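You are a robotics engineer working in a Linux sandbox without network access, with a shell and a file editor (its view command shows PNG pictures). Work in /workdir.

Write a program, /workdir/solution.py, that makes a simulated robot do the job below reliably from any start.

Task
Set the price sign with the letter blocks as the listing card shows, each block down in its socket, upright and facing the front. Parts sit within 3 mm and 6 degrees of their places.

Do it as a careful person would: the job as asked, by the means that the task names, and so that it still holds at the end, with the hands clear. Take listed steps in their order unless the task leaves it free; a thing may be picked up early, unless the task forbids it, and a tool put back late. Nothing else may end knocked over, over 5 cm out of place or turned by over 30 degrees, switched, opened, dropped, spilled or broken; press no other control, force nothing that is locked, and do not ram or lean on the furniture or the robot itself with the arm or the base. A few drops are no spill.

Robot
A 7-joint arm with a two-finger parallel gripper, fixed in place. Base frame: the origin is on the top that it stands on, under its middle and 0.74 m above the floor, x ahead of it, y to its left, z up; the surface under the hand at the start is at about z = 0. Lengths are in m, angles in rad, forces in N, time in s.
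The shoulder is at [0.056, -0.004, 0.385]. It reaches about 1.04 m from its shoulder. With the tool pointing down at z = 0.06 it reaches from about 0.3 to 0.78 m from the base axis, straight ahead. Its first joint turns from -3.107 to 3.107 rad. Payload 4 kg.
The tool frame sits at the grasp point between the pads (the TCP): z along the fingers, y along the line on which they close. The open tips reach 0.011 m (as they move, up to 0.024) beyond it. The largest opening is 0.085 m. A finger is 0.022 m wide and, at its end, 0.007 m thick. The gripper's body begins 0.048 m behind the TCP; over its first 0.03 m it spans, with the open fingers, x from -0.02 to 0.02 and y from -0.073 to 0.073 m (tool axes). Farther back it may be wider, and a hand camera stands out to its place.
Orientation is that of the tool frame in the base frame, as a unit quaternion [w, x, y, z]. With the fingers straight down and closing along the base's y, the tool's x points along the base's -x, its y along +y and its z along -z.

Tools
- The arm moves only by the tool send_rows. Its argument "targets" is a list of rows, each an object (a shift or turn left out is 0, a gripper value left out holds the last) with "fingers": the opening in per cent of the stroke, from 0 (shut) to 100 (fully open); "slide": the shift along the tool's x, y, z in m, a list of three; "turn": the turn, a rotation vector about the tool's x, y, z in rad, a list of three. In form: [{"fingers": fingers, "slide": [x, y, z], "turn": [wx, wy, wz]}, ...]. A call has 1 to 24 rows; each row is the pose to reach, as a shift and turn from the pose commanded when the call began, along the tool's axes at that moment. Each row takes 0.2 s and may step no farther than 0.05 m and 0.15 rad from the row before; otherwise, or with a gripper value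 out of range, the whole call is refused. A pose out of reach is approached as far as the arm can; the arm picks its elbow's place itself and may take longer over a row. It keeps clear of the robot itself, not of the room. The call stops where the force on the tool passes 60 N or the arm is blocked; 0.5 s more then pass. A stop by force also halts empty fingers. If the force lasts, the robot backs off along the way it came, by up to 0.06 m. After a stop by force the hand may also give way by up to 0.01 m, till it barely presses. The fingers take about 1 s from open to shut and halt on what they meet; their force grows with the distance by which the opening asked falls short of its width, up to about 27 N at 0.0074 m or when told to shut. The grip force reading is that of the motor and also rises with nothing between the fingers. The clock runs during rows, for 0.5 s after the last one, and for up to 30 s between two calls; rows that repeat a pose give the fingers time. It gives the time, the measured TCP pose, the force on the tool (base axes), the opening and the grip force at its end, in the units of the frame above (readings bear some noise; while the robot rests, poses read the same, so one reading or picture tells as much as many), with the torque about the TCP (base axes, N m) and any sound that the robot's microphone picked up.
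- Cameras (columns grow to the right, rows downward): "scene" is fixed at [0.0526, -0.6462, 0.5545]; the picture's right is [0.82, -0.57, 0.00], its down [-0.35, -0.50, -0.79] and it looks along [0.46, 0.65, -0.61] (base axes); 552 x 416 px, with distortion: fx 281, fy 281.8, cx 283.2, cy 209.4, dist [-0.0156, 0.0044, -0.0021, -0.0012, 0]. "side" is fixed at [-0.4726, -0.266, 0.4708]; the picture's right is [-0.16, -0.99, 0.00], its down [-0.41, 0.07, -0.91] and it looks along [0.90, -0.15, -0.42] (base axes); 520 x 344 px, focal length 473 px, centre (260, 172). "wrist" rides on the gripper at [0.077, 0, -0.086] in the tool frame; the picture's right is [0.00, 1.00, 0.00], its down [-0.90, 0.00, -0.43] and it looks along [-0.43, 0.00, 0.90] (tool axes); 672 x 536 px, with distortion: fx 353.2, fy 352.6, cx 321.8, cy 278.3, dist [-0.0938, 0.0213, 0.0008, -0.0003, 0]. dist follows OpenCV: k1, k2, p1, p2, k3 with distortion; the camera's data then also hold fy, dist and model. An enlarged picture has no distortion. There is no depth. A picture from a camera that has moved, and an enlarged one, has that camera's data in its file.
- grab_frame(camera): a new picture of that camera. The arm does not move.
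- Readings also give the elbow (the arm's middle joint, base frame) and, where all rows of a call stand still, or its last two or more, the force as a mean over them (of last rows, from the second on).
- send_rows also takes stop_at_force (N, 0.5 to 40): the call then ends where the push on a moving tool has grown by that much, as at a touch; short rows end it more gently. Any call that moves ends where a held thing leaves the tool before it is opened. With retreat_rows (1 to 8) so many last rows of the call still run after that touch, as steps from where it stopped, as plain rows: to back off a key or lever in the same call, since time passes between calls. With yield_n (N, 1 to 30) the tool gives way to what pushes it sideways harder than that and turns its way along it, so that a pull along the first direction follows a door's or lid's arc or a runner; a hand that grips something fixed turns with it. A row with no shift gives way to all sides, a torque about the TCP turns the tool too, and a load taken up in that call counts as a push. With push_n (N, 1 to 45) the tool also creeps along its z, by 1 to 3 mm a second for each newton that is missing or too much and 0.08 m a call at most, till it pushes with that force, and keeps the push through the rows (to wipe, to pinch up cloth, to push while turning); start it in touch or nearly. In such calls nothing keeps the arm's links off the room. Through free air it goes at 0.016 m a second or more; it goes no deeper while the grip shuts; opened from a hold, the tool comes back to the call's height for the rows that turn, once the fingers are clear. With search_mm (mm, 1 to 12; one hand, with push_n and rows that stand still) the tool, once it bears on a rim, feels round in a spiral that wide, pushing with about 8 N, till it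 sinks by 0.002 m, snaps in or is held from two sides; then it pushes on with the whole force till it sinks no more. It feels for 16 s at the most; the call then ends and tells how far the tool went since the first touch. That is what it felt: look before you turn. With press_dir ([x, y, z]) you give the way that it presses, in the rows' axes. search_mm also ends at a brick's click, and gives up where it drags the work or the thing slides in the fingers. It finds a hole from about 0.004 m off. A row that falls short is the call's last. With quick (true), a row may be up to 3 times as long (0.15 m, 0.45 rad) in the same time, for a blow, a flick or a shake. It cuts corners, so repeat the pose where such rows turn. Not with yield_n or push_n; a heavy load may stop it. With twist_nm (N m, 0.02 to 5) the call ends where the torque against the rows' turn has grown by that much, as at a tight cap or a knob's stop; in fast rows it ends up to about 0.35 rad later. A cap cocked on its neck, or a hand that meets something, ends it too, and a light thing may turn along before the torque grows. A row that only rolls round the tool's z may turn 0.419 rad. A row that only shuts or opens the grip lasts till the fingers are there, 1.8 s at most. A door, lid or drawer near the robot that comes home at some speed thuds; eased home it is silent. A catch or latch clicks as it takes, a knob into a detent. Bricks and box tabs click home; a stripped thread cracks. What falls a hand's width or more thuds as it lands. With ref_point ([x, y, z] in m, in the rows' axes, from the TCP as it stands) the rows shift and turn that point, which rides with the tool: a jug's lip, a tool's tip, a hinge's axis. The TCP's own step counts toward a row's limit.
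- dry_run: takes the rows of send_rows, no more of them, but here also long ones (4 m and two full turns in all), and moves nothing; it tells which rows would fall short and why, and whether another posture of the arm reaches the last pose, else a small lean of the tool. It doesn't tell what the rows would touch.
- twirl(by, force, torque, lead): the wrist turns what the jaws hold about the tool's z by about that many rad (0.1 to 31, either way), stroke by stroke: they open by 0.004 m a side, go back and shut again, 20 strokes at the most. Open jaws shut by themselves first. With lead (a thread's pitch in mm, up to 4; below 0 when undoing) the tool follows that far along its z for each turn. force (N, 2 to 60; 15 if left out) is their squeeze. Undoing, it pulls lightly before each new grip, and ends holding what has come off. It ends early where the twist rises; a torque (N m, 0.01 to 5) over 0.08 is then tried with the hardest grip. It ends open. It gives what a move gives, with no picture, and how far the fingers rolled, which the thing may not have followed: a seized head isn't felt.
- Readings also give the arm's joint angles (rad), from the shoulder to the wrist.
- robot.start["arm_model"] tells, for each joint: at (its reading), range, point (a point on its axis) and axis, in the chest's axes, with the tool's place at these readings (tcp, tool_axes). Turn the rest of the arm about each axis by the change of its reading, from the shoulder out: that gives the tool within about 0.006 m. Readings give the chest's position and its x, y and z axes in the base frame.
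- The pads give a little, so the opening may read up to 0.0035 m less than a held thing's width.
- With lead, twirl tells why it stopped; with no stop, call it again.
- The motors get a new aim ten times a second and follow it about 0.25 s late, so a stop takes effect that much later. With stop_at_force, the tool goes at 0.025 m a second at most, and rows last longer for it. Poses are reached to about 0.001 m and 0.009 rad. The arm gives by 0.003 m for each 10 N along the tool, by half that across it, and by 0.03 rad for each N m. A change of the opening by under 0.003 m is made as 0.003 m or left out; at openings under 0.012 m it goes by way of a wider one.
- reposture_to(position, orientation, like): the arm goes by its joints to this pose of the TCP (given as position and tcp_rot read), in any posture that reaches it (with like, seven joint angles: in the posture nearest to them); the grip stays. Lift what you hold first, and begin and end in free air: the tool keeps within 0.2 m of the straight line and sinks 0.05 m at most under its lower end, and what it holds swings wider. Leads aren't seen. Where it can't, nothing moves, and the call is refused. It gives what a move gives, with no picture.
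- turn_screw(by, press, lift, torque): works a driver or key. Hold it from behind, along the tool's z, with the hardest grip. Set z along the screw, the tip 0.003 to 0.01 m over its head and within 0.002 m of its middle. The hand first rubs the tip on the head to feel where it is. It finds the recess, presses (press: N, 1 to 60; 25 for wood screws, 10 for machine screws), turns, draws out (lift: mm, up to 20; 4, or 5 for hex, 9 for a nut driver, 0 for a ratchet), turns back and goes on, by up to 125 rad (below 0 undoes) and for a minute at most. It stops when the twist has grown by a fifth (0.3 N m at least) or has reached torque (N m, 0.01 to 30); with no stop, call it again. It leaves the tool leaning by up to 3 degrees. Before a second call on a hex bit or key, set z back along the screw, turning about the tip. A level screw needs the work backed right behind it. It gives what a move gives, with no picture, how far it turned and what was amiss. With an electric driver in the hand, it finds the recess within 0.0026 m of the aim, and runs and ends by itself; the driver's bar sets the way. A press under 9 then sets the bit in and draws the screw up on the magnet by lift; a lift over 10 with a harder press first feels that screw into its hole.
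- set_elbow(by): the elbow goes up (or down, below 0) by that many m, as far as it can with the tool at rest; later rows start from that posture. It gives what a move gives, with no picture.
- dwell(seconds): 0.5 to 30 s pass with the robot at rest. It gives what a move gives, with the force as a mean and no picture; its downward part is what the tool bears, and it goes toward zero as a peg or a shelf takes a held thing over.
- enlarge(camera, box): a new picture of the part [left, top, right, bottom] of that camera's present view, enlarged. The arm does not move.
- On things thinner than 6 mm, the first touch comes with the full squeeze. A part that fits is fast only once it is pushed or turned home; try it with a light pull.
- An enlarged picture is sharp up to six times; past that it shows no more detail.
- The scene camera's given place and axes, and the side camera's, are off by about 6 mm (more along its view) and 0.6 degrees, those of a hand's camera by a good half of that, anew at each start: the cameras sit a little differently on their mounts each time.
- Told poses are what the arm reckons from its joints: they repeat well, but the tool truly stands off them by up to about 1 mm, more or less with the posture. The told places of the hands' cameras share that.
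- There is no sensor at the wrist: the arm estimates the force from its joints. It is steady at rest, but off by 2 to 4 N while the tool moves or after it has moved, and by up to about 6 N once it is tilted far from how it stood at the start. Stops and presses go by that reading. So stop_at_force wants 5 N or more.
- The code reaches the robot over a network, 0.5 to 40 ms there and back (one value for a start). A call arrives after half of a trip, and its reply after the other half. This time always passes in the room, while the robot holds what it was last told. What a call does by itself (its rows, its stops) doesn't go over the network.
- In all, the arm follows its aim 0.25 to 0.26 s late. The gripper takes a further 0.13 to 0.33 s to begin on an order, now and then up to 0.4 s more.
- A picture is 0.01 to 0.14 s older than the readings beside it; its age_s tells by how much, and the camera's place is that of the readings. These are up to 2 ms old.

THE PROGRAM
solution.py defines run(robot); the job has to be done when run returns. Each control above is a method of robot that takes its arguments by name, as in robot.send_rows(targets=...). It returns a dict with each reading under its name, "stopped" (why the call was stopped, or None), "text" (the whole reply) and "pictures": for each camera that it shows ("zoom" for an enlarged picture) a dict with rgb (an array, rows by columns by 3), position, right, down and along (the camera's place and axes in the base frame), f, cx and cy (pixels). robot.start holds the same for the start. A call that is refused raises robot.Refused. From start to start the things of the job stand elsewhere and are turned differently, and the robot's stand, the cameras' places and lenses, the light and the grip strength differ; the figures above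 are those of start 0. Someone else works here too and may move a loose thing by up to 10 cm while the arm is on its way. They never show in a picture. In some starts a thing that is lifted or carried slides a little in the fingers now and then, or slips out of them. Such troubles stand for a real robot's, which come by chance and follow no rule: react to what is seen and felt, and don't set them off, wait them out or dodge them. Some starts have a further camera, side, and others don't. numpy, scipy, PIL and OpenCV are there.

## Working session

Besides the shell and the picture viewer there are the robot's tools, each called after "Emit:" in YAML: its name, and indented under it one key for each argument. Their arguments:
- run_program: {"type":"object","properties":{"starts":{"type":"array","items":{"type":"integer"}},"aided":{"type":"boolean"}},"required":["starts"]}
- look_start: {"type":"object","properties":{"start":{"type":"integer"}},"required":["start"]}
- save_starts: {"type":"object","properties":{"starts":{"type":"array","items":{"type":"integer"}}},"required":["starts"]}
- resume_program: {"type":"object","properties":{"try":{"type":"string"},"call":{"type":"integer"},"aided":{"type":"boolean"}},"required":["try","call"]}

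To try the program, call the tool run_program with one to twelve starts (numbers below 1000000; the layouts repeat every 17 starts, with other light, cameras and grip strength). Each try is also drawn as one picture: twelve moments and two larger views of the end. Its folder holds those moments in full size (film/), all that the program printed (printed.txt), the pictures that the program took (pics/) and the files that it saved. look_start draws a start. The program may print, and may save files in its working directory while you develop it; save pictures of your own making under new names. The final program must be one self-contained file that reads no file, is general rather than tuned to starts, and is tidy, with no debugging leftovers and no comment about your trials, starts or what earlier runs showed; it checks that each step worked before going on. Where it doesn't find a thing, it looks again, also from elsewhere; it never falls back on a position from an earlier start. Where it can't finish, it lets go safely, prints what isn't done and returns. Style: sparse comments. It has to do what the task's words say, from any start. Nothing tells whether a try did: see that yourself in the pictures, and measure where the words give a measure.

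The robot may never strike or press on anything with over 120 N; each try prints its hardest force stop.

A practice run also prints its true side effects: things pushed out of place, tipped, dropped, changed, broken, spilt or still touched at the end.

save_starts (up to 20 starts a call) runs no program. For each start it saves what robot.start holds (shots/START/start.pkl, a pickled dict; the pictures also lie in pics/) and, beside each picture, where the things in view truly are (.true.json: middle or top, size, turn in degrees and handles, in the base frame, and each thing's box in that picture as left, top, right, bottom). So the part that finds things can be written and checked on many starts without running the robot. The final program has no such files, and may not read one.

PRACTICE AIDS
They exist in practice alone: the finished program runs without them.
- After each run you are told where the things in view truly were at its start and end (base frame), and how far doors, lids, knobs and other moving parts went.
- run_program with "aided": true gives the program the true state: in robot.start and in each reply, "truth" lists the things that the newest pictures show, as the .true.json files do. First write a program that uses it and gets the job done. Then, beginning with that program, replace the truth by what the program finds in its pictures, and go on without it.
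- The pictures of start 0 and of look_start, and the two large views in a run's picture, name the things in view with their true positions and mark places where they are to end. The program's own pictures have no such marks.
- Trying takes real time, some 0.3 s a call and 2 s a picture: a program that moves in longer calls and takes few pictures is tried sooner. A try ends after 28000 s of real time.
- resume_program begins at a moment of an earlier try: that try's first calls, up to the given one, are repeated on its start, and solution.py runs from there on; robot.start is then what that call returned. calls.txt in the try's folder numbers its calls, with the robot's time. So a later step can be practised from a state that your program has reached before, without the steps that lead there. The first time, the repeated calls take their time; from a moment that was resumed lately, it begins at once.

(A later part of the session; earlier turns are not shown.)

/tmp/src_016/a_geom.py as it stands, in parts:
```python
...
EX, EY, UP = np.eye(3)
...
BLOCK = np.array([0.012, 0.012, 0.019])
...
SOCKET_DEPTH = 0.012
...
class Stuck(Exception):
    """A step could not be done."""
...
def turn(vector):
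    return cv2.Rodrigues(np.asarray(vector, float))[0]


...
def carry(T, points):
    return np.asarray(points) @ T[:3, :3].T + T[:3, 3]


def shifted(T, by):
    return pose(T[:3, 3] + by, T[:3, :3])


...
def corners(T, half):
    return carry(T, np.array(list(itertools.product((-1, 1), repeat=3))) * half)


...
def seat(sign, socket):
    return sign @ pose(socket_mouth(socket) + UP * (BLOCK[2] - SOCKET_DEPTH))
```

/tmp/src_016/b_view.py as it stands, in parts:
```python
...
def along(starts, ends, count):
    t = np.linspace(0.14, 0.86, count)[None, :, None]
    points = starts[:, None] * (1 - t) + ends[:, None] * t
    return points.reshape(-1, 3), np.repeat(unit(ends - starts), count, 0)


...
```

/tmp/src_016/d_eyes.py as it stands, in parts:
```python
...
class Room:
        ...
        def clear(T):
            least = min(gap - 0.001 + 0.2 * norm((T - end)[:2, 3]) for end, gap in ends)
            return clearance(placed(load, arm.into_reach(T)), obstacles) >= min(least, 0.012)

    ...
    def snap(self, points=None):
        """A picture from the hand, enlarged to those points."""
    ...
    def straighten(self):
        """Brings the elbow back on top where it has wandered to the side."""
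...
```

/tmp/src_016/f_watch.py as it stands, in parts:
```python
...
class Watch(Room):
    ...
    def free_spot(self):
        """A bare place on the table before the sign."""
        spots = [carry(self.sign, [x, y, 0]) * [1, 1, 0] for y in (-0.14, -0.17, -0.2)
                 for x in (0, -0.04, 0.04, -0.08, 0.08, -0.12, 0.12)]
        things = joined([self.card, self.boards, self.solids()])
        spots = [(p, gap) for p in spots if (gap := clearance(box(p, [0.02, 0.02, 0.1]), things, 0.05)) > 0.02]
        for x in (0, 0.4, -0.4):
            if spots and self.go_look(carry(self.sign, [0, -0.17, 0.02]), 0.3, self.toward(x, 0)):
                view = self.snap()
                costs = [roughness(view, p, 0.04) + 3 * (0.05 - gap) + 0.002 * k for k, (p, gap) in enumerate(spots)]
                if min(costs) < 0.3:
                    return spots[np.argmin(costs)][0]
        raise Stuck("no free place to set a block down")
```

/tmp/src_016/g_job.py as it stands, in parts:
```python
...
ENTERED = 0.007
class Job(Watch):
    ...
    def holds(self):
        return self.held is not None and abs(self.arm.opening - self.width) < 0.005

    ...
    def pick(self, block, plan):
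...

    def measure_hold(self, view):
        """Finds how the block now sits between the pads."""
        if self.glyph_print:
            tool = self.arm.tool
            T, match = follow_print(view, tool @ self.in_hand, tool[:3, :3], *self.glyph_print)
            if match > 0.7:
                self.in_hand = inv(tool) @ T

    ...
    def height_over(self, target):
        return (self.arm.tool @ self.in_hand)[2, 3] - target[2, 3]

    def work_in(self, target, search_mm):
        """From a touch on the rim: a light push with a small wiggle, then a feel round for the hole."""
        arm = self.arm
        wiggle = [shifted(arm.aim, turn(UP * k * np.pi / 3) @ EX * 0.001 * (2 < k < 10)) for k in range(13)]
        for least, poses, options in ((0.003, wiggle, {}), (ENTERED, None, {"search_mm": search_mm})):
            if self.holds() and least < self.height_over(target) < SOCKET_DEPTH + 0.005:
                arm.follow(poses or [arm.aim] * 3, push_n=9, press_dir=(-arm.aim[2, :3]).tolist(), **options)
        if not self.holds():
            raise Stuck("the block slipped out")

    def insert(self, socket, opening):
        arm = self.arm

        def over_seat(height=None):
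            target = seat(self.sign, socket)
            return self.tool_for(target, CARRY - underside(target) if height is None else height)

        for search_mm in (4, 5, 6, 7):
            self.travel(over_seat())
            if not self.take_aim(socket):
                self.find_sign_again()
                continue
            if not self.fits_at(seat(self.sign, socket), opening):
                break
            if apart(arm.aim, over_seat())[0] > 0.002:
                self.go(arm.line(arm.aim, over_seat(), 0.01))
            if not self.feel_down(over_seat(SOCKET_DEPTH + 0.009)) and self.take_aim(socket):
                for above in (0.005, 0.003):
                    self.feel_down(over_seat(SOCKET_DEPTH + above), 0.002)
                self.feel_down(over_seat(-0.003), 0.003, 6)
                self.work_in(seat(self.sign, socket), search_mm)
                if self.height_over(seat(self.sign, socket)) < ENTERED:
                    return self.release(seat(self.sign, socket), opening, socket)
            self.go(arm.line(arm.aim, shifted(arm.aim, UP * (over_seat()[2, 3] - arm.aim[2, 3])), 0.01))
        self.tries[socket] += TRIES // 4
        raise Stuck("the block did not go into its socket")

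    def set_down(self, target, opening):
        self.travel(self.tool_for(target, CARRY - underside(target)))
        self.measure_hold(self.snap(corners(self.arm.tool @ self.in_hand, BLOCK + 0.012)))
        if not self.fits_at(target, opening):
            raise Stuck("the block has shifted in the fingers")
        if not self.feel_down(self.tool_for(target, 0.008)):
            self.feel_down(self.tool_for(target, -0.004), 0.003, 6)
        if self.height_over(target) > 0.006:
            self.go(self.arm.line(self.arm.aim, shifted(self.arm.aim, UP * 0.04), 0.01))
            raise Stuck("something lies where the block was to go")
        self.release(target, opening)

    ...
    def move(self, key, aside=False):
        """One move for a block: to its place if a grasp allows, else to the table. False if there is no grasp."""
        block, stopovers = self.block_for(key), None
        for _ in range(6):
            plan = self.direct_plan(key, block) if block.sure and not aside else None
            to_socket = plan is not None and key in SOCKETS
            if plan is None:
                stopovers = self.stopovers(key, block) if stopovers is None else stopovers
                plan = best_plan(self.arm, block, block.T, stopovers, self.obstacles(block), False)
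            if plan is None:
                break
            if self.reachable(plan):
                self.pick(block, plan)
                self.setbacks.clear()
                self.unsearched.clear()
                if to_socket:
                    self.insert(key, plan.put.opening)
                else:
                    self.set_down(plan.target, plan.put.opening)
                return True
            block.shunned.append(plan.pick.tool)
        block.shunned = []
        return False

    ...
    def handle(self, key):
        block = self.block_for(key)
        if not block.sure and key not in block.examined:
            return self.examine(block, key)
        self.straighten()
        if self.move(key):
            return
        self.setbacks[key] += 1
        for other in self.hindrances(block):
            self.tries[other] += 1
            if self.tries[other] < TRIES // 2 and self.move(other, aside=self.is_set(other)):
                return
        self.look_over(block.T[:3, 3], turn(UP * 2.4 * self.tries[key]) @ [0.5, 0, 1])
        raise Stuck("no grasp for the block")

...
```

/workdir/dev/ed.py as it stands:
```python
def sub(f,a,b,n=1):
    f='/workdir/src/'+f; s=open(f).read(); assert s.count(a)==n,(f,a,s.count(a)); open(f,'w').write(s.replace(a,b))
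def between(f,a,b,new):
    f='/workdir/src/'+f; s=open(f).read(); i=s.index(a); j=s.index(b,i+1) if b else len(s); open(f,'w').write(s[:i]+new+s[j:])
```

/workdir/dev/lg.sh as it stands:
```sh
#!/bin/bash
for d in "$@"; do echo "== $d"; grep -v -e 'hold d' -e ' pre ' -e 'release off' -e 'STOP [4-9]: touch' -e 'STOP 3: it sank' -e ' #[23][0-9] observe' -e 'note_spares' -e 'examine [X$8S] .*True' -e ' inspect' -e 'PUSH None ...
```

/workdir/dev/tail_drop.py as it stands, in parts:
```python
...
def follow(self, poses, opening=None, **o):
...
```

```bash
cd /workdir; awk '{k=$3$4$5$6$7$8} !s[k]++' runs/016_start34/log.txt | grep -v -e note_sp -e ' #[23][0-9] obs' -e ' pre ' -e 'STOP [789]' -e 'hold d' -e 'release off \[-\?0' | cut -c1-150 | sed -n 5,60p
```

```text
 101.4 #65 pick J to [277, -296, 51] up c1.05 tilt 22>23 roll 8>8 w24
 107.6 #67 observe [166.0, -141.1, 27.0] gone [] new ?~(121,-99,27)0.74
 128.3 #83 pick S to [252, -367, 29] up c1.82 tilt 30>30 roll -8>14 w24
 151.1 #97 STOP 5: touch F [1.0, 0.3, -0.1] [259.1, -373.7, 63.7]
 154.2 #98 PUSH None [258.7, -373.7, 52.7] [0.4, 2.8, 9.3]
 157.6 #102 pick X to [230, -347, 29] up c0.86 tilt 8>7 roll 2>24 w24
 174.9 #112 DROP X [266.8, -366.0, 124.8] 0.0
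 174.9 #112 STUCK step the arm stopped on its way (dropped)
 176.2 #113 search X
 176.2 #113 comb ([267.0, -366.0], True)
 188.6 #123   leaning [302.8, -402.9, 40.9] tilt 52 ('letter x block', [-0.2, 1.1, 1.9], 48)
 188.6 #123 search -> True
 206.6 #126 free_spot -> [194.3, -498.7, -0.0]
 206.6 #126 hindrance 1
 215.2 #130 pick 1 to [194, -499, 19] up c10.18 tilt 30>30 roll 12>25 w24
 221.4 #133   sign True [-0.0, 1.2, -0.2] 0.2
 239.6 #145 STUCK step no free place to set a block down
 242.3 #147 pick 8 to [341, -448, 29] up c0.34 tilt 0>0 roll 10>15 w24
 280.8 #159 DROP 8 [341.9, -448.2, 76.0] 0.0
 280.8 #159 STUCK step the block slipped out
 283.4 #161 search 8
 283.4 #161 comb ([342.0, -448.0], True)
 285.4 #164 observe [341.9, -448.2, 48.0] gone [('X', [304.7, -403.7, 40.9])] new 8~(342,-448,29)1.00 X_(305,-397,34)1.00
 310.0 #175 examine 8 8 [341.5, -448.3, 29.6] -> 8 True 1.0 True
 310.0 #176 pick 1 to [319, -428, 30] up c0.37 tilt 0>0 roll 32>16 w24
 331.1 #190 STOP 5: touch F [-0.5, -0.9, -0.3] [319.2, -428.2, 66.4]
 334.2 #191 PUSH None [319.2, -428.0, 65.9] [-0.7, 0.3, 2.4]
 348.9 #192 PUSH 4 [312.4, -419.2, 55.6] [-2.6, -7.0, 10.4]
 348.9 #192 release off [-10.6, 1.5, -0.1]
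 352.2 #195   sign True [-5.4, 7.4, 0.1] -22.2
 352.2 #196 pick K to [338, -351, 51] up c0.43 tilt 8>8 roll -5>7 w24
 375.7 #214 pick A to [294, -309, 51] up c0.00 tilt 0>0 roll 4>9 w24
 392.6 #226 DROP A [294.4, -308.7, 97.7] 0.0
 395.3 #228 search A
 395.3 #228 comb ([294.0, -309.0], True)
 397.1 #231 observe [294.4, -308.7, 48.0] gone [] new A(294,-309,51)1.00
 397.1 #232 pick C to [316, -330, 51] up c0.25 tilt 0>0 roll -90>8 w24
 419.7 #246 STOP 4: touch F [-0.2, 0.6, 1.5] [315.9, -330.2, 89.1]
 422.8 #247 PUSH None [315.5, -330.0, 77.9] [-0.7, 2.7, 7.9]
 426.0 #251 pick T to [380, -393, 51] up c0.00 tilt 0>0 roll 10>7 w24
 438.3 #260   sign True [0.9, 1.0, -0.0] -1.1
 444.0 #265 DROP T [381.1, -391.9, 88.4] 0.0241
 447.2 #268 STOP 3: touch F [0.3, 0.1, 0.2] [381.3, -391.8, 88.6]
 450.3 #269 PUSH None [381.3, -392.0, 88.6] [-2.2, 4.2, 10.4]
 459.6 #270 PUSH 4 [378.1, -384.0, 88.5] [-2.2, -4.0, 10.4]
 462.0 #273   sign False [0.0, 0.0, 0.0] 0.0
 462.0 #273 find_sign_again 
 465.7 #277 find_sign_again -> ([301.8, -356.6, 0.0], np.float64(-41.6))
 468.8 #279   sign True [-0.2, 1.2, -0.2] 0.0
 475.6 #284 STOP 5: touch F [0.5, 1.4, 0.1] [380.8, -381.3, 100.2]
 478.7 #285 PUSH None [381.2, -381.7, 100.1] [-1.5, 3.4, 9.2]
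 484.5 #286 STOP 3: it sank and bears again, or is held from two sides F [0.3, -0.4, 0.6] [380.0, -378.2, 88.3]
 484.5 #286 PUSH 6 [380.0, -378.2, 88.3] [0.3, -0.4, 0.6]
 484.5 #286 release off [-1.9, 1.4, -0.8]
 490.0 #292 free_spot -> [189.6, -483.0, -0.0]
 490.0 #293 pick E to [190, -483, 19] up c4.29 tilt 52>52 roll -17>-71 w24
```

```bash
cd /workdir; PYTHONPATH=dev python3 - <<'E'
from ed import *
sub('f_watch.py','carry(self.sign, [0, -0.17, 0.02]), 0.3,','carry(self.sign, [0, -0.17, 0.045]), 0.28,')
sub('g_job.py','''                self.pick(block, plan)
                self.setbacks.clear()
                self.unsearched.clear()
''','''                self.setbacks.clear()
                self.unsearched.clear()
                self.pick(block, plan)
''')
sub('g_job.py','''        self.straighten()
        if self.move(key):
            return
        self.setbacks[key] += 1
''','''        self.setbacks[key] += 1
        self.straighten()
        if self.move(key):
            return
''')
between('g_job.py','    def work_in(self','    def insert(self','''    def work_in(self, target, search_mm):
        """From a touch on the rim: a light push with a small wiggle, then a feel round for the hole."""
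        arm = self.arm

        def stands_off(least):
            if not self.holds():
                raise Stuck("the block slipped out")
            return least < self.height_over(target) < SOCKET_DEPTH + 0.005

        def push(poses, **options):
            arm.follow(poses, push_n=9, press_dir=(-arm.aim[2, :3]).tolist(), **options)

        if stands_off(0.003):
            push([shifted(arm.aim, turn(UP * k * np.pi / 3) @ EX * 0.001 * (2 < k < 10)) for k in range(13)])
        if stands_off(ENTERED):
            # Feeling round with a block that is in already would drag the sign along.
            push([arm.aim] * 5)
            self.measure_hold()
        if stands_off(ENTERED):
            push([arm.aim] * 3, search_mm=search_mm)
        return not stands_off(ENTERED) and self.height_over(target) <= ENTERED

''')
sub('g_job.py','''                self.work_in(seat(self.sign, socket), search_mm)
                if self.height_over(seat(self.sign, socket)) < ENTERED:
''','''                if self.work_in(seat(self.sign, socket), search_mm):
''')
sub('g_job.py','''    def measure_hold(self, view):
        """Finds how the block now sits between the pads."""
        if self.glyph_print:
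            tool = self.arm.tool
''','''    def measure_hold(self, view=None):
        """Finds how the block now sits between the pads."""
        if self.glyph_print:
            tool = self.arm.tool
            view = view or self.snap(corners(tool @ self.in_hand, BLOCK + 0.012))
''')
sub('g_job.py','self.measure_hold(self.snap(corners(self.arm.tool @ self.in_hand, BLOCK + 0.012)))','self.measure_hold()')
E
sed -i 's/^def measure_hold(self, view):/def measure_hold(self, view=None):\n    view = view or self.snap(corners(self.arm.tool @ self.in_hand, BLOCK + 0.012))/' dev/tail.py
dev/mk.sh dev/tail.py dev/tail_drop.py; for s in 21 23 24 25 26; do dev/lg.sh 016_start$s | grep -v -e comb -e 'DROP' -e 'slipped' -e 'examine . . .*True' -e 'gone \[\] new [^ ]*$' | cut -c1-140; done
```

```text
2033 solution.py
== 016_start21
 140.8 #90 observe [334.1, 4.5, 48.0] gone [('$', [297.1, -35.1, 27.0])] new S$~(299,-38,27)0.97 J_(259,9,20)0.99
 153.8 #97 observe [334.1, 4.5, 48.0] gone [('?', [259.6, -39.2, 27.0])] new 
 153.8 #97   leaning [299.1, -37.5, 27.4] tilt 4 ('dollar sign block', [0.1, 0.5, 0.4], 0)
 173.7 #101 pick J to [480, -180, 12] LYING c14.43 tilt 15>15 roll 24>-16 w38
 207.2 #120 pick J to [403, -244, 19] up c3.13 tilt 37>52 roll 50>117 w24
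 266.8 #152 PUSH 4 [438.5, -74.0, 55.2] [1.2, -2.1, 1.3]
 286.7 #164 TEXT heard: thud
 335.1 #191   sign True [-0.6, 2.5, 0.4] 0.2
 380.5 #222   leaning [313.0, -83.9, 16.4] tilt 81 ('dollar sign block', [0.0, 0.1, -0.6], 98)
 396.2 #226 pick $ to [479, -178, 19] up c4.04 tilt 47>52 roll 3>-99 w24
 442.9 #252 pick $ to [478, -178, 12] LYING c12.68 tilt 0>0 roll -59>-19 w24
 472.1 #270 pick $ to [561, -235, 12] LYING c12.22 tilt 0>0 roll -19>-17 w24
 499.8 #288 pick $ to [478, -178, 19] up c5.54 tilt 37>52 roll -27>-42 w24
 592.0 #349   sign True [0.6, 2.0, 0.4] -0.7
 627.1 #373 STOP 3: touch F [0.0, 0.4, 1.1] [457.6, -5.2, 88.4]
 719.7 #441 END real 743
== 016_start23
  74.2 #45 JOINTS [-0.346, 0.518, -0.36, 2.524, 2.215, 0.271, -2.229]
  78.7 #46 JOINTS [-1.129, 0.745, 0.065, 2.409, 2.178, -0.759, -3.028]
  79.8 #47 JOINTS [-1.101, 0.759, 0.117, 2.395, 2.18, -0.806, -3.061]
  81.7 #49 JOINTS [-1.101, 0.759, 0.117, 2.395, 2.18, -0.806, -3.061]
  86.0 #50 JOINTS [0.668, 0.723, 1.515, 1.66, 2.417, -1.468, -2.862]
 106.7 #58 pick S$ to [441, -119, 19] up c0.39 tilt 8>8 roll 6>16 w24
 233.5 #137   leaning [401.7, 59.4, 60.3] tilt 20 ('letter j block', [-0.3, -0.6, 0.3], 19)
 249.8 #141 pick J to [561, -118, 19] up c0.52 tilt 17>8 roll -25>12 w24
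 350.5 #201 pick S to [481, -178, 19] up c5.11 tilt 52>38 roll -75>-93 w24
 383.8 #218 JOINTS [0.154, 0.911, 0.005, 1.934, -2.054, -0.747, 0.435]
 386.5 #219 JOINTS [-0.642, 0.408, -0.656, 1.625, -2.876, -1.197, 2.026]
 524.6 #302 hindrance 1
 533.5 #306 pick 1 to [441, -148, 19] up c0.99 tilt 0>0 roll 2>21 w24
 563.6 #324 pick 8 to [520, -178, 12] LYING c12.46 tilt 0>0 roll -90>21 w24
 607.8 #349 pick 8 to [361, -179, 19] up c5.20 tilt 37>53 roll 43>-8 w24
 713.9 #417 STOP 3: touch F [-1.7, 0.3, -0.8] [465.2, 55.1, 85.6]
 722.2 #419 PUSH 4 [463.6, 55.2, 74.5] [0.1, -0.2, 0.5]
 837.6 #504 END real 817
== 016_start24
 116.3 #71 pick 1 to [451, -149, 12] LYING c12.22 tilt 0>0 roll 23>13 w24
 144.3 #89 pick 1 to [364, -197, 12] LYING c12.22 tilt 0>0 roll 13>-20 w24
 156.0 #97 STOP 6: the held thing left the tool F [-1.3, -0.2, 1.0] [385.2, -194.4, 116.4]
 156.0 #97 STUCK step the arm stopped on its way (stopped in row 6: the held thing left the tool; the commanded pose is now the measured one
 183.6 #112 pick 1 to [570, -167, 19] up c4.96 tilt 38>52 roll 73>-56 w24
 295.3 #174 pick $ to [412, -143, 19] up c4.88 tilt 37>52 roll -31>102 w24
 402.6 #238 pick S to [483, -214, 12] LYING c17.46 tilt 45>45 roll -85>43 w24
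 413.3 #242 JOINTS [-1.21, 1.258, -0.124, 2.426, -2.047, 0.759, 0.803]
 414.6 #244 JOINTS [-1.21, 1.258, -0.124, 2.426, -2.047, 0.759, 0.803]
 440.6 #257 pick S to [363, -198, 19] up c3.17 tilt 37>53 roll 90>41 w24
 457.9 #270 observe [464.2, -227.6, 48.0] gone [('$', [415.0, -142.8, 19.0])] new S$~(411,-145,19)0.98 S_(517,-266,12)1.00
 483.1 #281 pick S to [323, -192, 12] LYING c12.32 tilt 0>0 roll -2>-16 w24
 497.5 #289 STOP 9: the held thing left the tool F [-1.7, -0.8, -1.3] [329.1, -200.2, 116.7]
 497.5 #289 STUCK step the arm stopped on its way (stopped in row 9: the held thing left the tool; the commanded pose is now the measured on
 529.1 #307 pick S to [481, -215, 19] up c3.67 tilt 37>53 roll 98>42 w24
 573.9 #332   sign True [2.4, 1.0, -1.2] -4.6
 600.5 #350 STOP 7: the held thing left the tool F [-0.4, -1.0, -1.1] [411.7, -144.5, 126.9]
 600.5 #350 STUCK step the arm stopped on its way (stopped in row 7: the held thing left the tool; the commanded pose is now the measured on
 696.1 #408 STOP 5: the held thing left the tool F [-1.3, 1.4, -0.4] [519.6, -63.9, 130.1]
 696.1 #408 TEXT heard: thud
 696.1 #408 STUCK step the arm stopped on its way (stopped in row 5: the held thing left the tool; the commanded pose is now the measured on
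 724.3 #426 pick 1 to [452, -149, 19] up c5.53 tilt 37>52 roll -30>97 w24
 791.6 #461 PUSH 4 [515.8, -51.2, 63.3] [-0.5, 1.9, 0.3]
 928.2 #564 END real 906
== 016_start25
 280.0 #176 TEXT heard: thud
 311.2 #196 pick 8 to [445, -168, 12] LYING c17.24 tilt 7>8 roll -23>9 w38
 339.3 #214 pick 8 to [354, -208, 19] up c3.45 tilt 38>52 roll -55>-111 w24
 371.5 #229 JOINTS [0.452, 1.084, 0.246, 2.056, 0.897, 0.749, -2.974]
 456.6 #286 pick A to [448, -167, 12] LYING c12.71 tilt 0>0 roll -31>10 w24
 478.2 #300   sign True [-2.4, -0.4, -1.1] 0.7
 499.0 #311 pick A to [562, -194, 12] LYING c12.20 tilt 0>0 roll 8>8 w24
 544.3 #339 pick A to [445, -167, 19] up c5.75 tilt 37>52 roll 11>-51 w24
 590.8 #366   sign True [2.0, -0.1, 0.4] -1.8
 659.7 #420 END real 684
== 016_start26
 110.4 #72 observe [253.5, -38.0, 48.0] gone [('d', [230.7, -48.0, 27.0])] new E(207,-41,27)1.00 d(234,-48,27)1.00
 230.9 #134 pick S to [484, -180, 12] LYING c12.62 tilt 0>0 roll 22>20 w24
 258.4 #152 pick S to [563, -185, 19] up c9.12 tilt 37>52 roll 34>-50 w24
 520.5 #335 hindrance d
 525.7 #339 pick d to [483, -181, 19] up c5.01 tilt 45>45 roll 7>-48 w24
 557.7 #355 pick d to [243, -48, 27] up c1.37 tilt 15>15 roll -61>9 w24
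 568.0 #362 TEXT heard: thud
 573.9 #368 observe [483.3, -185.2, 48.0] gone [] new ?~_(520,-203,12)0.51 ?~(493,-186,19)0.00
 578.0 #371 observe [483.3, -185.2, 48.0] gone [('?', [492.5, -186.2, 19.0])] new 
 596.2 #379 pick d to [363, -174, 12] LYING c12.22 tilt 0>0 roll -15>-18 w24
 627.0 #397 pick d to [483, -181, 19] up c4.21 tilt 38>53 roll -11>100 w24
 662.4 #414 pick d to [243, -48, 27] up c1.27 tilt 15>15 roll -22>9 w24
 689.9 #433 pick E to [483, -181, 19] up c1.09 tilt 23>23 roll 5>53 w24
 754.7 #475 END real 759
```

```bash
cd /workdir && ls && wc -l src/*.py && cat dev/mk.sh && cat dev/tail_drop.py && cat dev/lg.sh
```

```text
__pycache__
dev
log.txt
pics
runs
shots
solution.py
src
start0
view
  202 src/a_geom.py
  239 src/b_view.py
  440 src/bb_read.py
  139 src/c_arm.py
  121 src/d_eyes.py
  121 src/e_plan.py
  258 src/f_watch.py
  361 src/g_job.py
 1881 total
#!/bin/bash
cd /workdir; cat src/*.py "$@" > solution.py; python3 -m py_compile solution.py && wc -l solution.py

import random
DROP = dict(n=0, rows=None, held=None, rnd=None, p=0.4, most=4, seed=1)
_fo = Arm.follow
def follow(self, poses, opening=None, **o):
    job = JOB[0]; D = DROP
    if D['rnd'] is None: D['rnd'] = random.Random(int(abs(self.robot.start['position'][0]) * 1e4) + D['seed'])
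    if job.held is None: D['held'] = None
    elif D['held'] is not job.held:
        D['held'] = job.held
        D['rows'] = D['rnd'].randint(4, 24) if D['n'] < D['most'] and D['rnd'].random() < D['p'] else None
    if job.held is not None and D['rows'] is not None and opening is None and 'push_n' not in o:
        if D['rows'] < len(poses):
            k = D['rows']; D['rows'] = None; D['n'] += 1
            if k > 12: _fo(self, poses[:k - 6], **o); poses = poses[k - 6:]; k = 6
            part = poses[:k + 3]; rows = self.rows(part)
            for r in rows[k:]: r['fingers'] = percent(job.width + 0.004)
            self.state = self.robot.send_rows(targets=rows); self.aim = part[-1]
            _fo(self, [self.aim], job.width + 0.004)
            _fo(self, [self.aim], 0)
            log('DROP', bname(job.held), mm(self.tool[:3, 3]), self.opening)
            if self.opening < 0.01: return 'dropped'
            return _fo(self, poses[k + 3:], **o)
        D['rows'] -= len(poses)
    return _fo(self, poses, opening, **o)
Arm.follow = follow
#!/bin/bash
for d in "$@"; do echo "== $d"; grep -v -e 'hold d' -e ' pre ' -e 'release off' -e 'STOP [4-9]: touch' -e 'STOP 3: it sank' -e ' #[23][0-9] observe' -e 'note_spares' -e 'examine [X$8S] .*True' -e ' inspect' -e 'PUSH None' -e 'search -> True' -e 'free_spot' -e ' search .$' -e 'STUCK step the arm stopped on its way (dropped' -e 'find_sign ->' -e 'pick . to .*, \(2[89]\|30\|5[012]\)\] up' -e 'sign True \[-\?[01]\..*, -\?[01]\..*, ' runs/$d/log.txt | sed 's/np.float64//g' | cut -c1-${W:-150}; done
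```

```bash
cd /workdir && cat src/g_job.py
```

```text
# ---------------------------------------------------------------- the job

TRIES = 18
ENTERED = 0.007


class Job(Watch):
    def __init__(self, robot):
        super().__init__(robot)
        self.tries = Counter()
        self.setbacks = Counter()
        self.falls = []
        self.width = 0.0
        self.glyph_print = None

    def holds(self):
        return self.held is not None and abs(self.arm.opening - self.width) < 0.005

    def feel_down(self, tool, stride=0.005, force=8):
        """Moves slowly to a pose, allowing for the arm's present lag; True if something stopped the hand."""
        lag = (self.arm.tool - self.arm.aim)[:3, 3] * [1, 1, 0]
        stopped = self.arm.move(shifted(tool, -lag), stride, stop_at_force=force) is not None
        if self.held is not None and not self.holds():
            raise Stuck("the block slipped out")
        return stopped

    def pick(self, block, plan):
        arm, grasp = self.arm, plan.grasp
        self.travel(backed_off(plan.pick.tool), plan.pick.opening)
        self.observe(block.T[:3, 3], 0.06)
        tool = block.T @ grasp.pose
        distance, angle = apart(tool, plan.pick.tool)
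        if block not in self.blocks or distance > 0.006 or angle > 0.15:
            raise Stuck("the block is no longer where it was")
        if sweep_gap(self.load(plan.pick.opening), tool, -tool[:3, 2] * HOVER, self.obstacles(block)) < 0:
            raise Stuck("something is in the fingers' way")
        self.go(arm.line(arm.aim, backed_off(tool, 0.03), 0.02))
        if self.feel_down(tool) and apart(arm.tool, tool)[0] > 0.003:
            block.shunned.append(tool)
            raise Stuck("the fingers met something")
        view = self.snap(corners(block.T, BLOCK + 0.012))
        T, share = fit_block(view, block.T, self.solids(block), (0.002, 0.0015, 0.001), NEARLY_STILL)
        if share is not None and share < HARDLY:
            raise Stuck("the block is not between the fingers")
        self.glyph_print = take_print(view, T)
        # Closing centres the block and squares it to the pads.
        in_hand = inv(grasp.pose)
        in_hand[[0, 2], 3] = (inv(arm.tool) @ T)[[0, 2], 3]
        arm.grip(0)
        self.held, self.in_hand, self.width = block, in_hand, grasp.width
        self.blocks.remove(block)
        if not self.holds():
            block.shunned.append(tool)
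            raise Stuck("the fingers missed the block")
        self.go(arm.line(arm.aim, shifted(arm.aim, plan.lift), 0.015))

    def measure_hold(self, view=None):
        """Finds how the block now sits between the pads."""
        if self.glyph_print:
            tool = self.arm.tool
            view = view or self.snap(corners(tool @ self.in_hand, BLOCK + 0.012))
            T, match = follow_print(view, tool @ self.in_hand, tool[:3, :3], *self.glyph_print)
            if match > 0.7:
                self.in_hand = inv(tool) @ T

    def tool_for(self, target, above=0.0):
        return shifted(target, UP * above) @ inv(self.in_hand)

    def take_aim(self, socket):
        """Measures the held block and the sign in one picture; False if the sign has been moved."""
        target = seat(self.sign, socket)
        view = self.snap(np.concatenate([corners(self.arm.tool @ self.in_hand, BLOCK + 0.012),
                                         corners(shifted(target, -UP * 0.007), [0.06, 0.06, 0])]))
        self.measure_hold(view)
        view.hand = placed(self.load(), self.arm.tool)
        return self.sign_stayed(view)

    def fits_at(self, target, opening):
        tool, obstacles = self.tool_for(target), self.obstacles()
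        hand = joined([hand_boxes(self.width), hand_boxes(opening)])
        return (self.arm.reaches(tool) and sweep_gap(hand_boxes(self.width), tool, UP * 0.05, obstacles) > 0.0005
                and sweep_gap(hand, tool, -tool[:3, 2] * HOVER, obstacles) > 0.0005)

    def height_over(self, target):
        return (self.arm.tool @ self.in_hand)[2, 3] - target[2, 3]

    def work_in(self, target, search_mm):
        """From a touch on the rim: a light push with a small wiggle, then a feel round for the hole."""
        arm = self.arm

        def stands_off(least):
            if not self.holds():
                raise Stuck("the block slipped out")
            return least < self.height_over(target) < SOCKET_DEPTH + 0.005

        def push(poses, **options):
            arm.follow(poses, push_n=9, press_dir=(-arm.aim[2, :3]).tolist(), **options)

        if stands_off(0.003):
            push([shifted(arm.aim, turn(UP * k * np.pi / 3) @ EX * 0.001 * (2 < k < 10)) for k in range(13)])
        if stands_off(ENTERED):
            # Feeling round with a block that is in already would drag the sign along.
            push([arm.aim] * 5)
            self.measure_hold()
        if stands_off(ENTERED):
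            push([arm.aim] * 3, search_mm=search_mm)
        return not stands_off(ENTERED) and self.height_over(target) <= ENTERED

    def insert(self, socket, opening):
        arm = self.arm

        def over_seat(height=None):
            target = seat(self.sign, socket)
            return self.tool_for(target, CARRY - underside(target) if height is None else height)

        for search_mm in (4, 5, 6, 7):
            self.travel(over_seat())
            if not self.take_aim(socket):
                self.find_sign_again()
                continue
            if not self.fits_at(seat(self.sign, socket), opening):
                break
            if apart(arm.aim, over_seat())[0] > 0.002:
                self.go(arm.line(arm.aim, over_seat(), 0.01))
            if not self.feel_down(over_seat(SOCKET_DEPTH + 0.009)) and self.take_aim(socket):
                for above in (0.005, 0.003):
                    self.feel_down(over_seat(SOCKET_DEPTH + above), 0.002)
                self.feel_down(over_seat(-0.003), 0.003, 6)
                if self.work_in(seat(self.sign, socket), search_mm):
                    return self.release(seat(self.sign, socket), opening, socket)
            self.go(arm.line(arm.aim, shifted(arm.aim, UP * (over_seat()[2, 3] - arm.aim[2, 3])), 0.01))
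        self.tries[socket] += TRIES // 4
        raise Stuck("the block did not go into its socket")

    def set_down(self, target, opening):
        self.travel(self.tool_for(target, CARRY - underside(target)))
        self.measure_hold()
        if not self.fits_at(target, opening):
            raise Stuck("the block has shifted in the fingers")
        if not self.feel_down(self.tool_for(target, 0.008)):
            self.feel_down(self.tool_for(target, -0.004), 0.003, 6)
        if self.height_over(target) > 0.006:
            self.go(self.arm.line(self.arm.aim, shifted(self.arm.aim, UP * 0.04), 0.01))
            raise Stuck("something lies where the block was to go")
        self.release(target, opening)

    def release(self, target, opening, socket=None):
        block, self.held = self.held, None
        block.T, block.socket, block.sights, block.shunned, block.examined = target, socket, [], [], set()
        self.arm.grip(opening)
        self.blocks.append(block)
        self.go(self.arm.line(self.arm.aim, self.arm.into_reach(backed_off(self.arm.aim)), 0.015))
        self.observe(target[:3, 3], 0.05)

    def withdraw(self):
        """Takes the hand up and away from whatever it is near."""
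        arm = self.arm
        rise = 0.12 - arm.aim[2, 3]
        if rise > 0.01:
            ways = [UP * rise, -arm.aim[:3, 2] * rise / max(-arm.aim[2, 2], 0.5)]
            if self.held is None:
                ways.reverse()
            way = max(ways, key=lambda w: round(sweep_gap(self.load(), shifted(arm.aim, w / 4), w * 0.75, self.obstacles()), 3))
            arm.follow([arm.into_reach(T) for T in arm.line(arm.aim, shifted(arm.aim, way), 0.015)])

    def put_aside(self):
        """Sets the held block on the bare table in whichever way the grip allows."""
        opening = self.width + 0.009
        options = [(self.tool_for(T)[2, 2] + 0.1 * abs(self.arm.roll(self.tool_for(T))) - standing, T)
                   for T, standing in resting_poses(self.free_spot(), heading(self.sign)) if self.fits_at(T, opening)]
        if not options:
            raise Stuck("the block can't be set down")
        self.set_down(min(options, key=lambda o: o[0])[1], opening)

    def recover(self):
        """Frees the hand after a step went wrong."""
        for _ in range(3):
            try:
                if self.held is not None and not self.holds():
                    place, lost, self.held = self.arm.tool[:3, 3], self.held, None
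                    self.last_seen.update({key: place for key in self.glyphs if lost.shows(key)})
                    self.falls.append(place)
                    self.arm.grip(max(self.arm.opening + 0.008, 0.03))
                self.withdraw()
                if self.held is not None:
                    self.put_aside()
                return
            except (Stuck, self.robot.Refused):
                pass
        if self.held is not None:
            self.held = None
            self.feel_down(shifted(self.arm.aim, -UP * self.arm.aim[2, 3]), force=6)
            self.arm.grip(self.width + 0.012)
            self.withdraw()

    def reachable(self, plan):
        arm, pick, put = self.arm, plan.pick.tool, plan.put.tool
        poses = [backed_off(pick), pick, shifted(pick, plan.lift), shifted(put, UP * (CARRY - underside(plan.target))), put]
        way = self.route(poses[0], plan.pick.opening)
        return way and arm.can_follow(way, *([arm.into_reach(T) for T in arm.line(A, B)] for A, B in itertools.pairwise(poses)))

    def direct_plan(self, key, block, more=NOTHING, start=None):
        """The way from where a block is, or from `start`, to where it belongs."""
        start, goal = block.T if start is None else start, self.goal(key)
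        others = self.block_boxes(block)
        shifts = itertools.product((0, -0.012, 0.012) if key in self.homes else (0,), repeat=2)
        targets = [(goal @ pose([x, y, 0]), 50 * np.hypot(x, y)) for x, y in shifts]
        targets = [t for t in targets if sweep_gap(block_box(t[0]), np.eye(4), UP * 0.05, others) > 0.002]
        if not upright(start) and key in SOCKETS:
            return None
        return best_plan(self.arm, block, start, targets, joined([self.obstacles(block), more]), key in SOCKETS)

    def stopovers(self, key, block):
        """Poses on the bare table that take a block a step further, with what the rest of its way costs."""
        poses = resting_poses(self.free_spot(), heading(self.sign))
        if not block.sure:
            return [(T, 0) for T, _ in poses]
        in_the_way = self.on_sign(block) or not upright(block.T)
        targets = []
        for T, standing in poses:
            onward = self.direct_plan(key, block, start=T) if standing else None
            if onward or in_the_way:
                targets.append((T, onward.cost if onward else 6 if standing else 12))
        return targets

    def urgency(self, key, keys):
        """How much harder a block gets once its neighbours are in; fallen and unclear blocks come first."""
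        block = self.block_for(key)
        if not upright(block.T) or self.on_sign(block) or not block.sure or key in self.homes:
            return 10 + (key in SOCKETS)
        neighbours = joined(block_box(self.goal(other)) for other in keys if other != key)
        now, later = (self.direct_plan(key, block, more) for more in (NOTHING, neighbours))
        if now is None:
            return -1
        return min(later.cost if later else 9, 5) - now.cost + 0.1 * (key[0] == "front")

    def move(self, key, aside=False):
        """One move for a block: to its place if a grasp allows, else to the table. False if there is no grasp."""
        block, stopovers = self.block_for(key), None
        for _ in range(6):
            plan = self.direct_plan(key, block) if block.sure and not aside else None
            to_socket = plan is not None and key in SOCKETS
            if plan is None:
                stopovers = self.stopovers(key, block) if stopovers is None else stopovers
                plan = best_plan(self.arm, block, block.T, stopovers, self.obstacles(block), False)
            if plan is None:
                break
            if self.reachable(plan):
                self.setbacks.clear()
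                self.unsearched.clear()
                self.pick(block, plan)
                if to_socket:
                    self.insert(key, plan.put.opening)
                else:
                    self.set_down(plan.target, plan.put.opening)
                return True
            block.shunned.append(plan.pick.tool)
        block.shunned = []
        return False

    def hindrances(self, block):
        """The keys of the fewest neighbours that keep the hand from a block."""
        near = {key: other for key in sorted(self.glyphs, key=self.is_set)
                if (other := self.block_for(key)) not in (None, block) and apart(other.T, block.T)[0] < 0.1}
        for keys in (keys for count in range(3) for keys in itertools.combinations(near, count)):
            if best_plan(self.arm, block, block.T, [(block.T, 0)], self.obstacles(block, *map(near.get, keys)), False):
                yield from keys
                if len(keys) != 1:
                    return

    def handle(self, key):
        block = self.block_for(key)
        if not block.sure and key not in block.examined:
            return self.examine(block, key)
        self.setbacks[key] += 1
        self.straighten()
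        if self.move(key):
            return
        for other in self.hindrances(block):
            self.tries[other] += 1
            if self.tries[other] < TRIES // 2 and self.move(other, aside=self.is_set(other)):
                return
        self.look_over(block.T[:3, 3], turn(UP * 2.4 * self.tries[key]) @ [0.5, 0, 1])
        raise Stuck("no grasp for the block")

    def inspect(self):
        """Reads the sign from the front, as a customer would, and looks over the boards if something fell."""
        for board in self.boards if self.falls else ():
            self.look_over(board[:3], self.toward(0, -0.3))
        if self.go_look(self.sign[:3, 3] + UP * 0.05, 0.26, self.toward(0, -0.7), heading(self.sign) - np.pi / 2):
            view = self.observe(self.sign[:3, 3], 0.11)
            for block in filter(self.on_sign, self.blocks):
                fresh = Block(block.T)
                fresh.read(view, self.solids(block), self.glyphs)
                if fresh.sure:
                    block.T, block.scores, block.sure = fresh.T, fresh.scores, True

    def undone(self):
        for key, home in self.homes.items():
            block = self.block_for(key)
            # A spare block that somebody else has shifted stays where it is.
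            if block and block.sure and upright(block.T) and not self.falls and not self.tries[key]:
                self.homes[key] = block.T
        return [key for key in self.glyphs if not self.is_set(key)]

    def step(self, keys):
        for key in keys:
            if self.block_for(key) is None:
                if not self.search(key):
                    self.tries[key] += TRIES // 2
                self.tries[key] += key in SOCKETS or bool(self.falls)
                return
        if not self.falls:
            self.note_spares()
        self.drop_phantoms()
        key = max(keys, key=lambda k: self.urgency(k, keys) - 20 * self.setbacks[k])
        self.tries[key] += 1
        self.handle(key)

    def begin(self):
        for tries_left in (2, 1, 0):
            try:
                self.find_sign()
                self.read_listing()
                return self.survey()
            except (Stuck, self.robot.Refused):
                if not tries_left:
                    raise
                self.blocks = []

    def work(self):
        self.begin()
        inspected = False
        for _ in range(TRIES * len(SOCKETS)):
            try:
                keys = [key for key in self.undone() if self.tries[key] < TRIES]
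                if keys:
                    inspected = False
                    self.step(keys)
                elif inspected:
                    return
                else:
                    self.inspect()
                    inspected = True
            except (Stuck, self.robot.Refused) as trouble:
                print(f"Looking again: {trouble}.")
                self.recover()


def run(robot):
    job = Job(robot)
    try:
        job.work()
    except (Stuck, robot.Refused) as trouble:
        print(f"Stopped: {trouble}.")
    job.recover()
    undone = job.undone() if job.glyphs else SOCKETS
    for row, place in undone:
        print("Not done: " + ("a spare block isn't in its place." if row == "spare" else f"{row} row, place {place + 1}."))
    if not undone:
        print("The sign is set as the card shows.")
```

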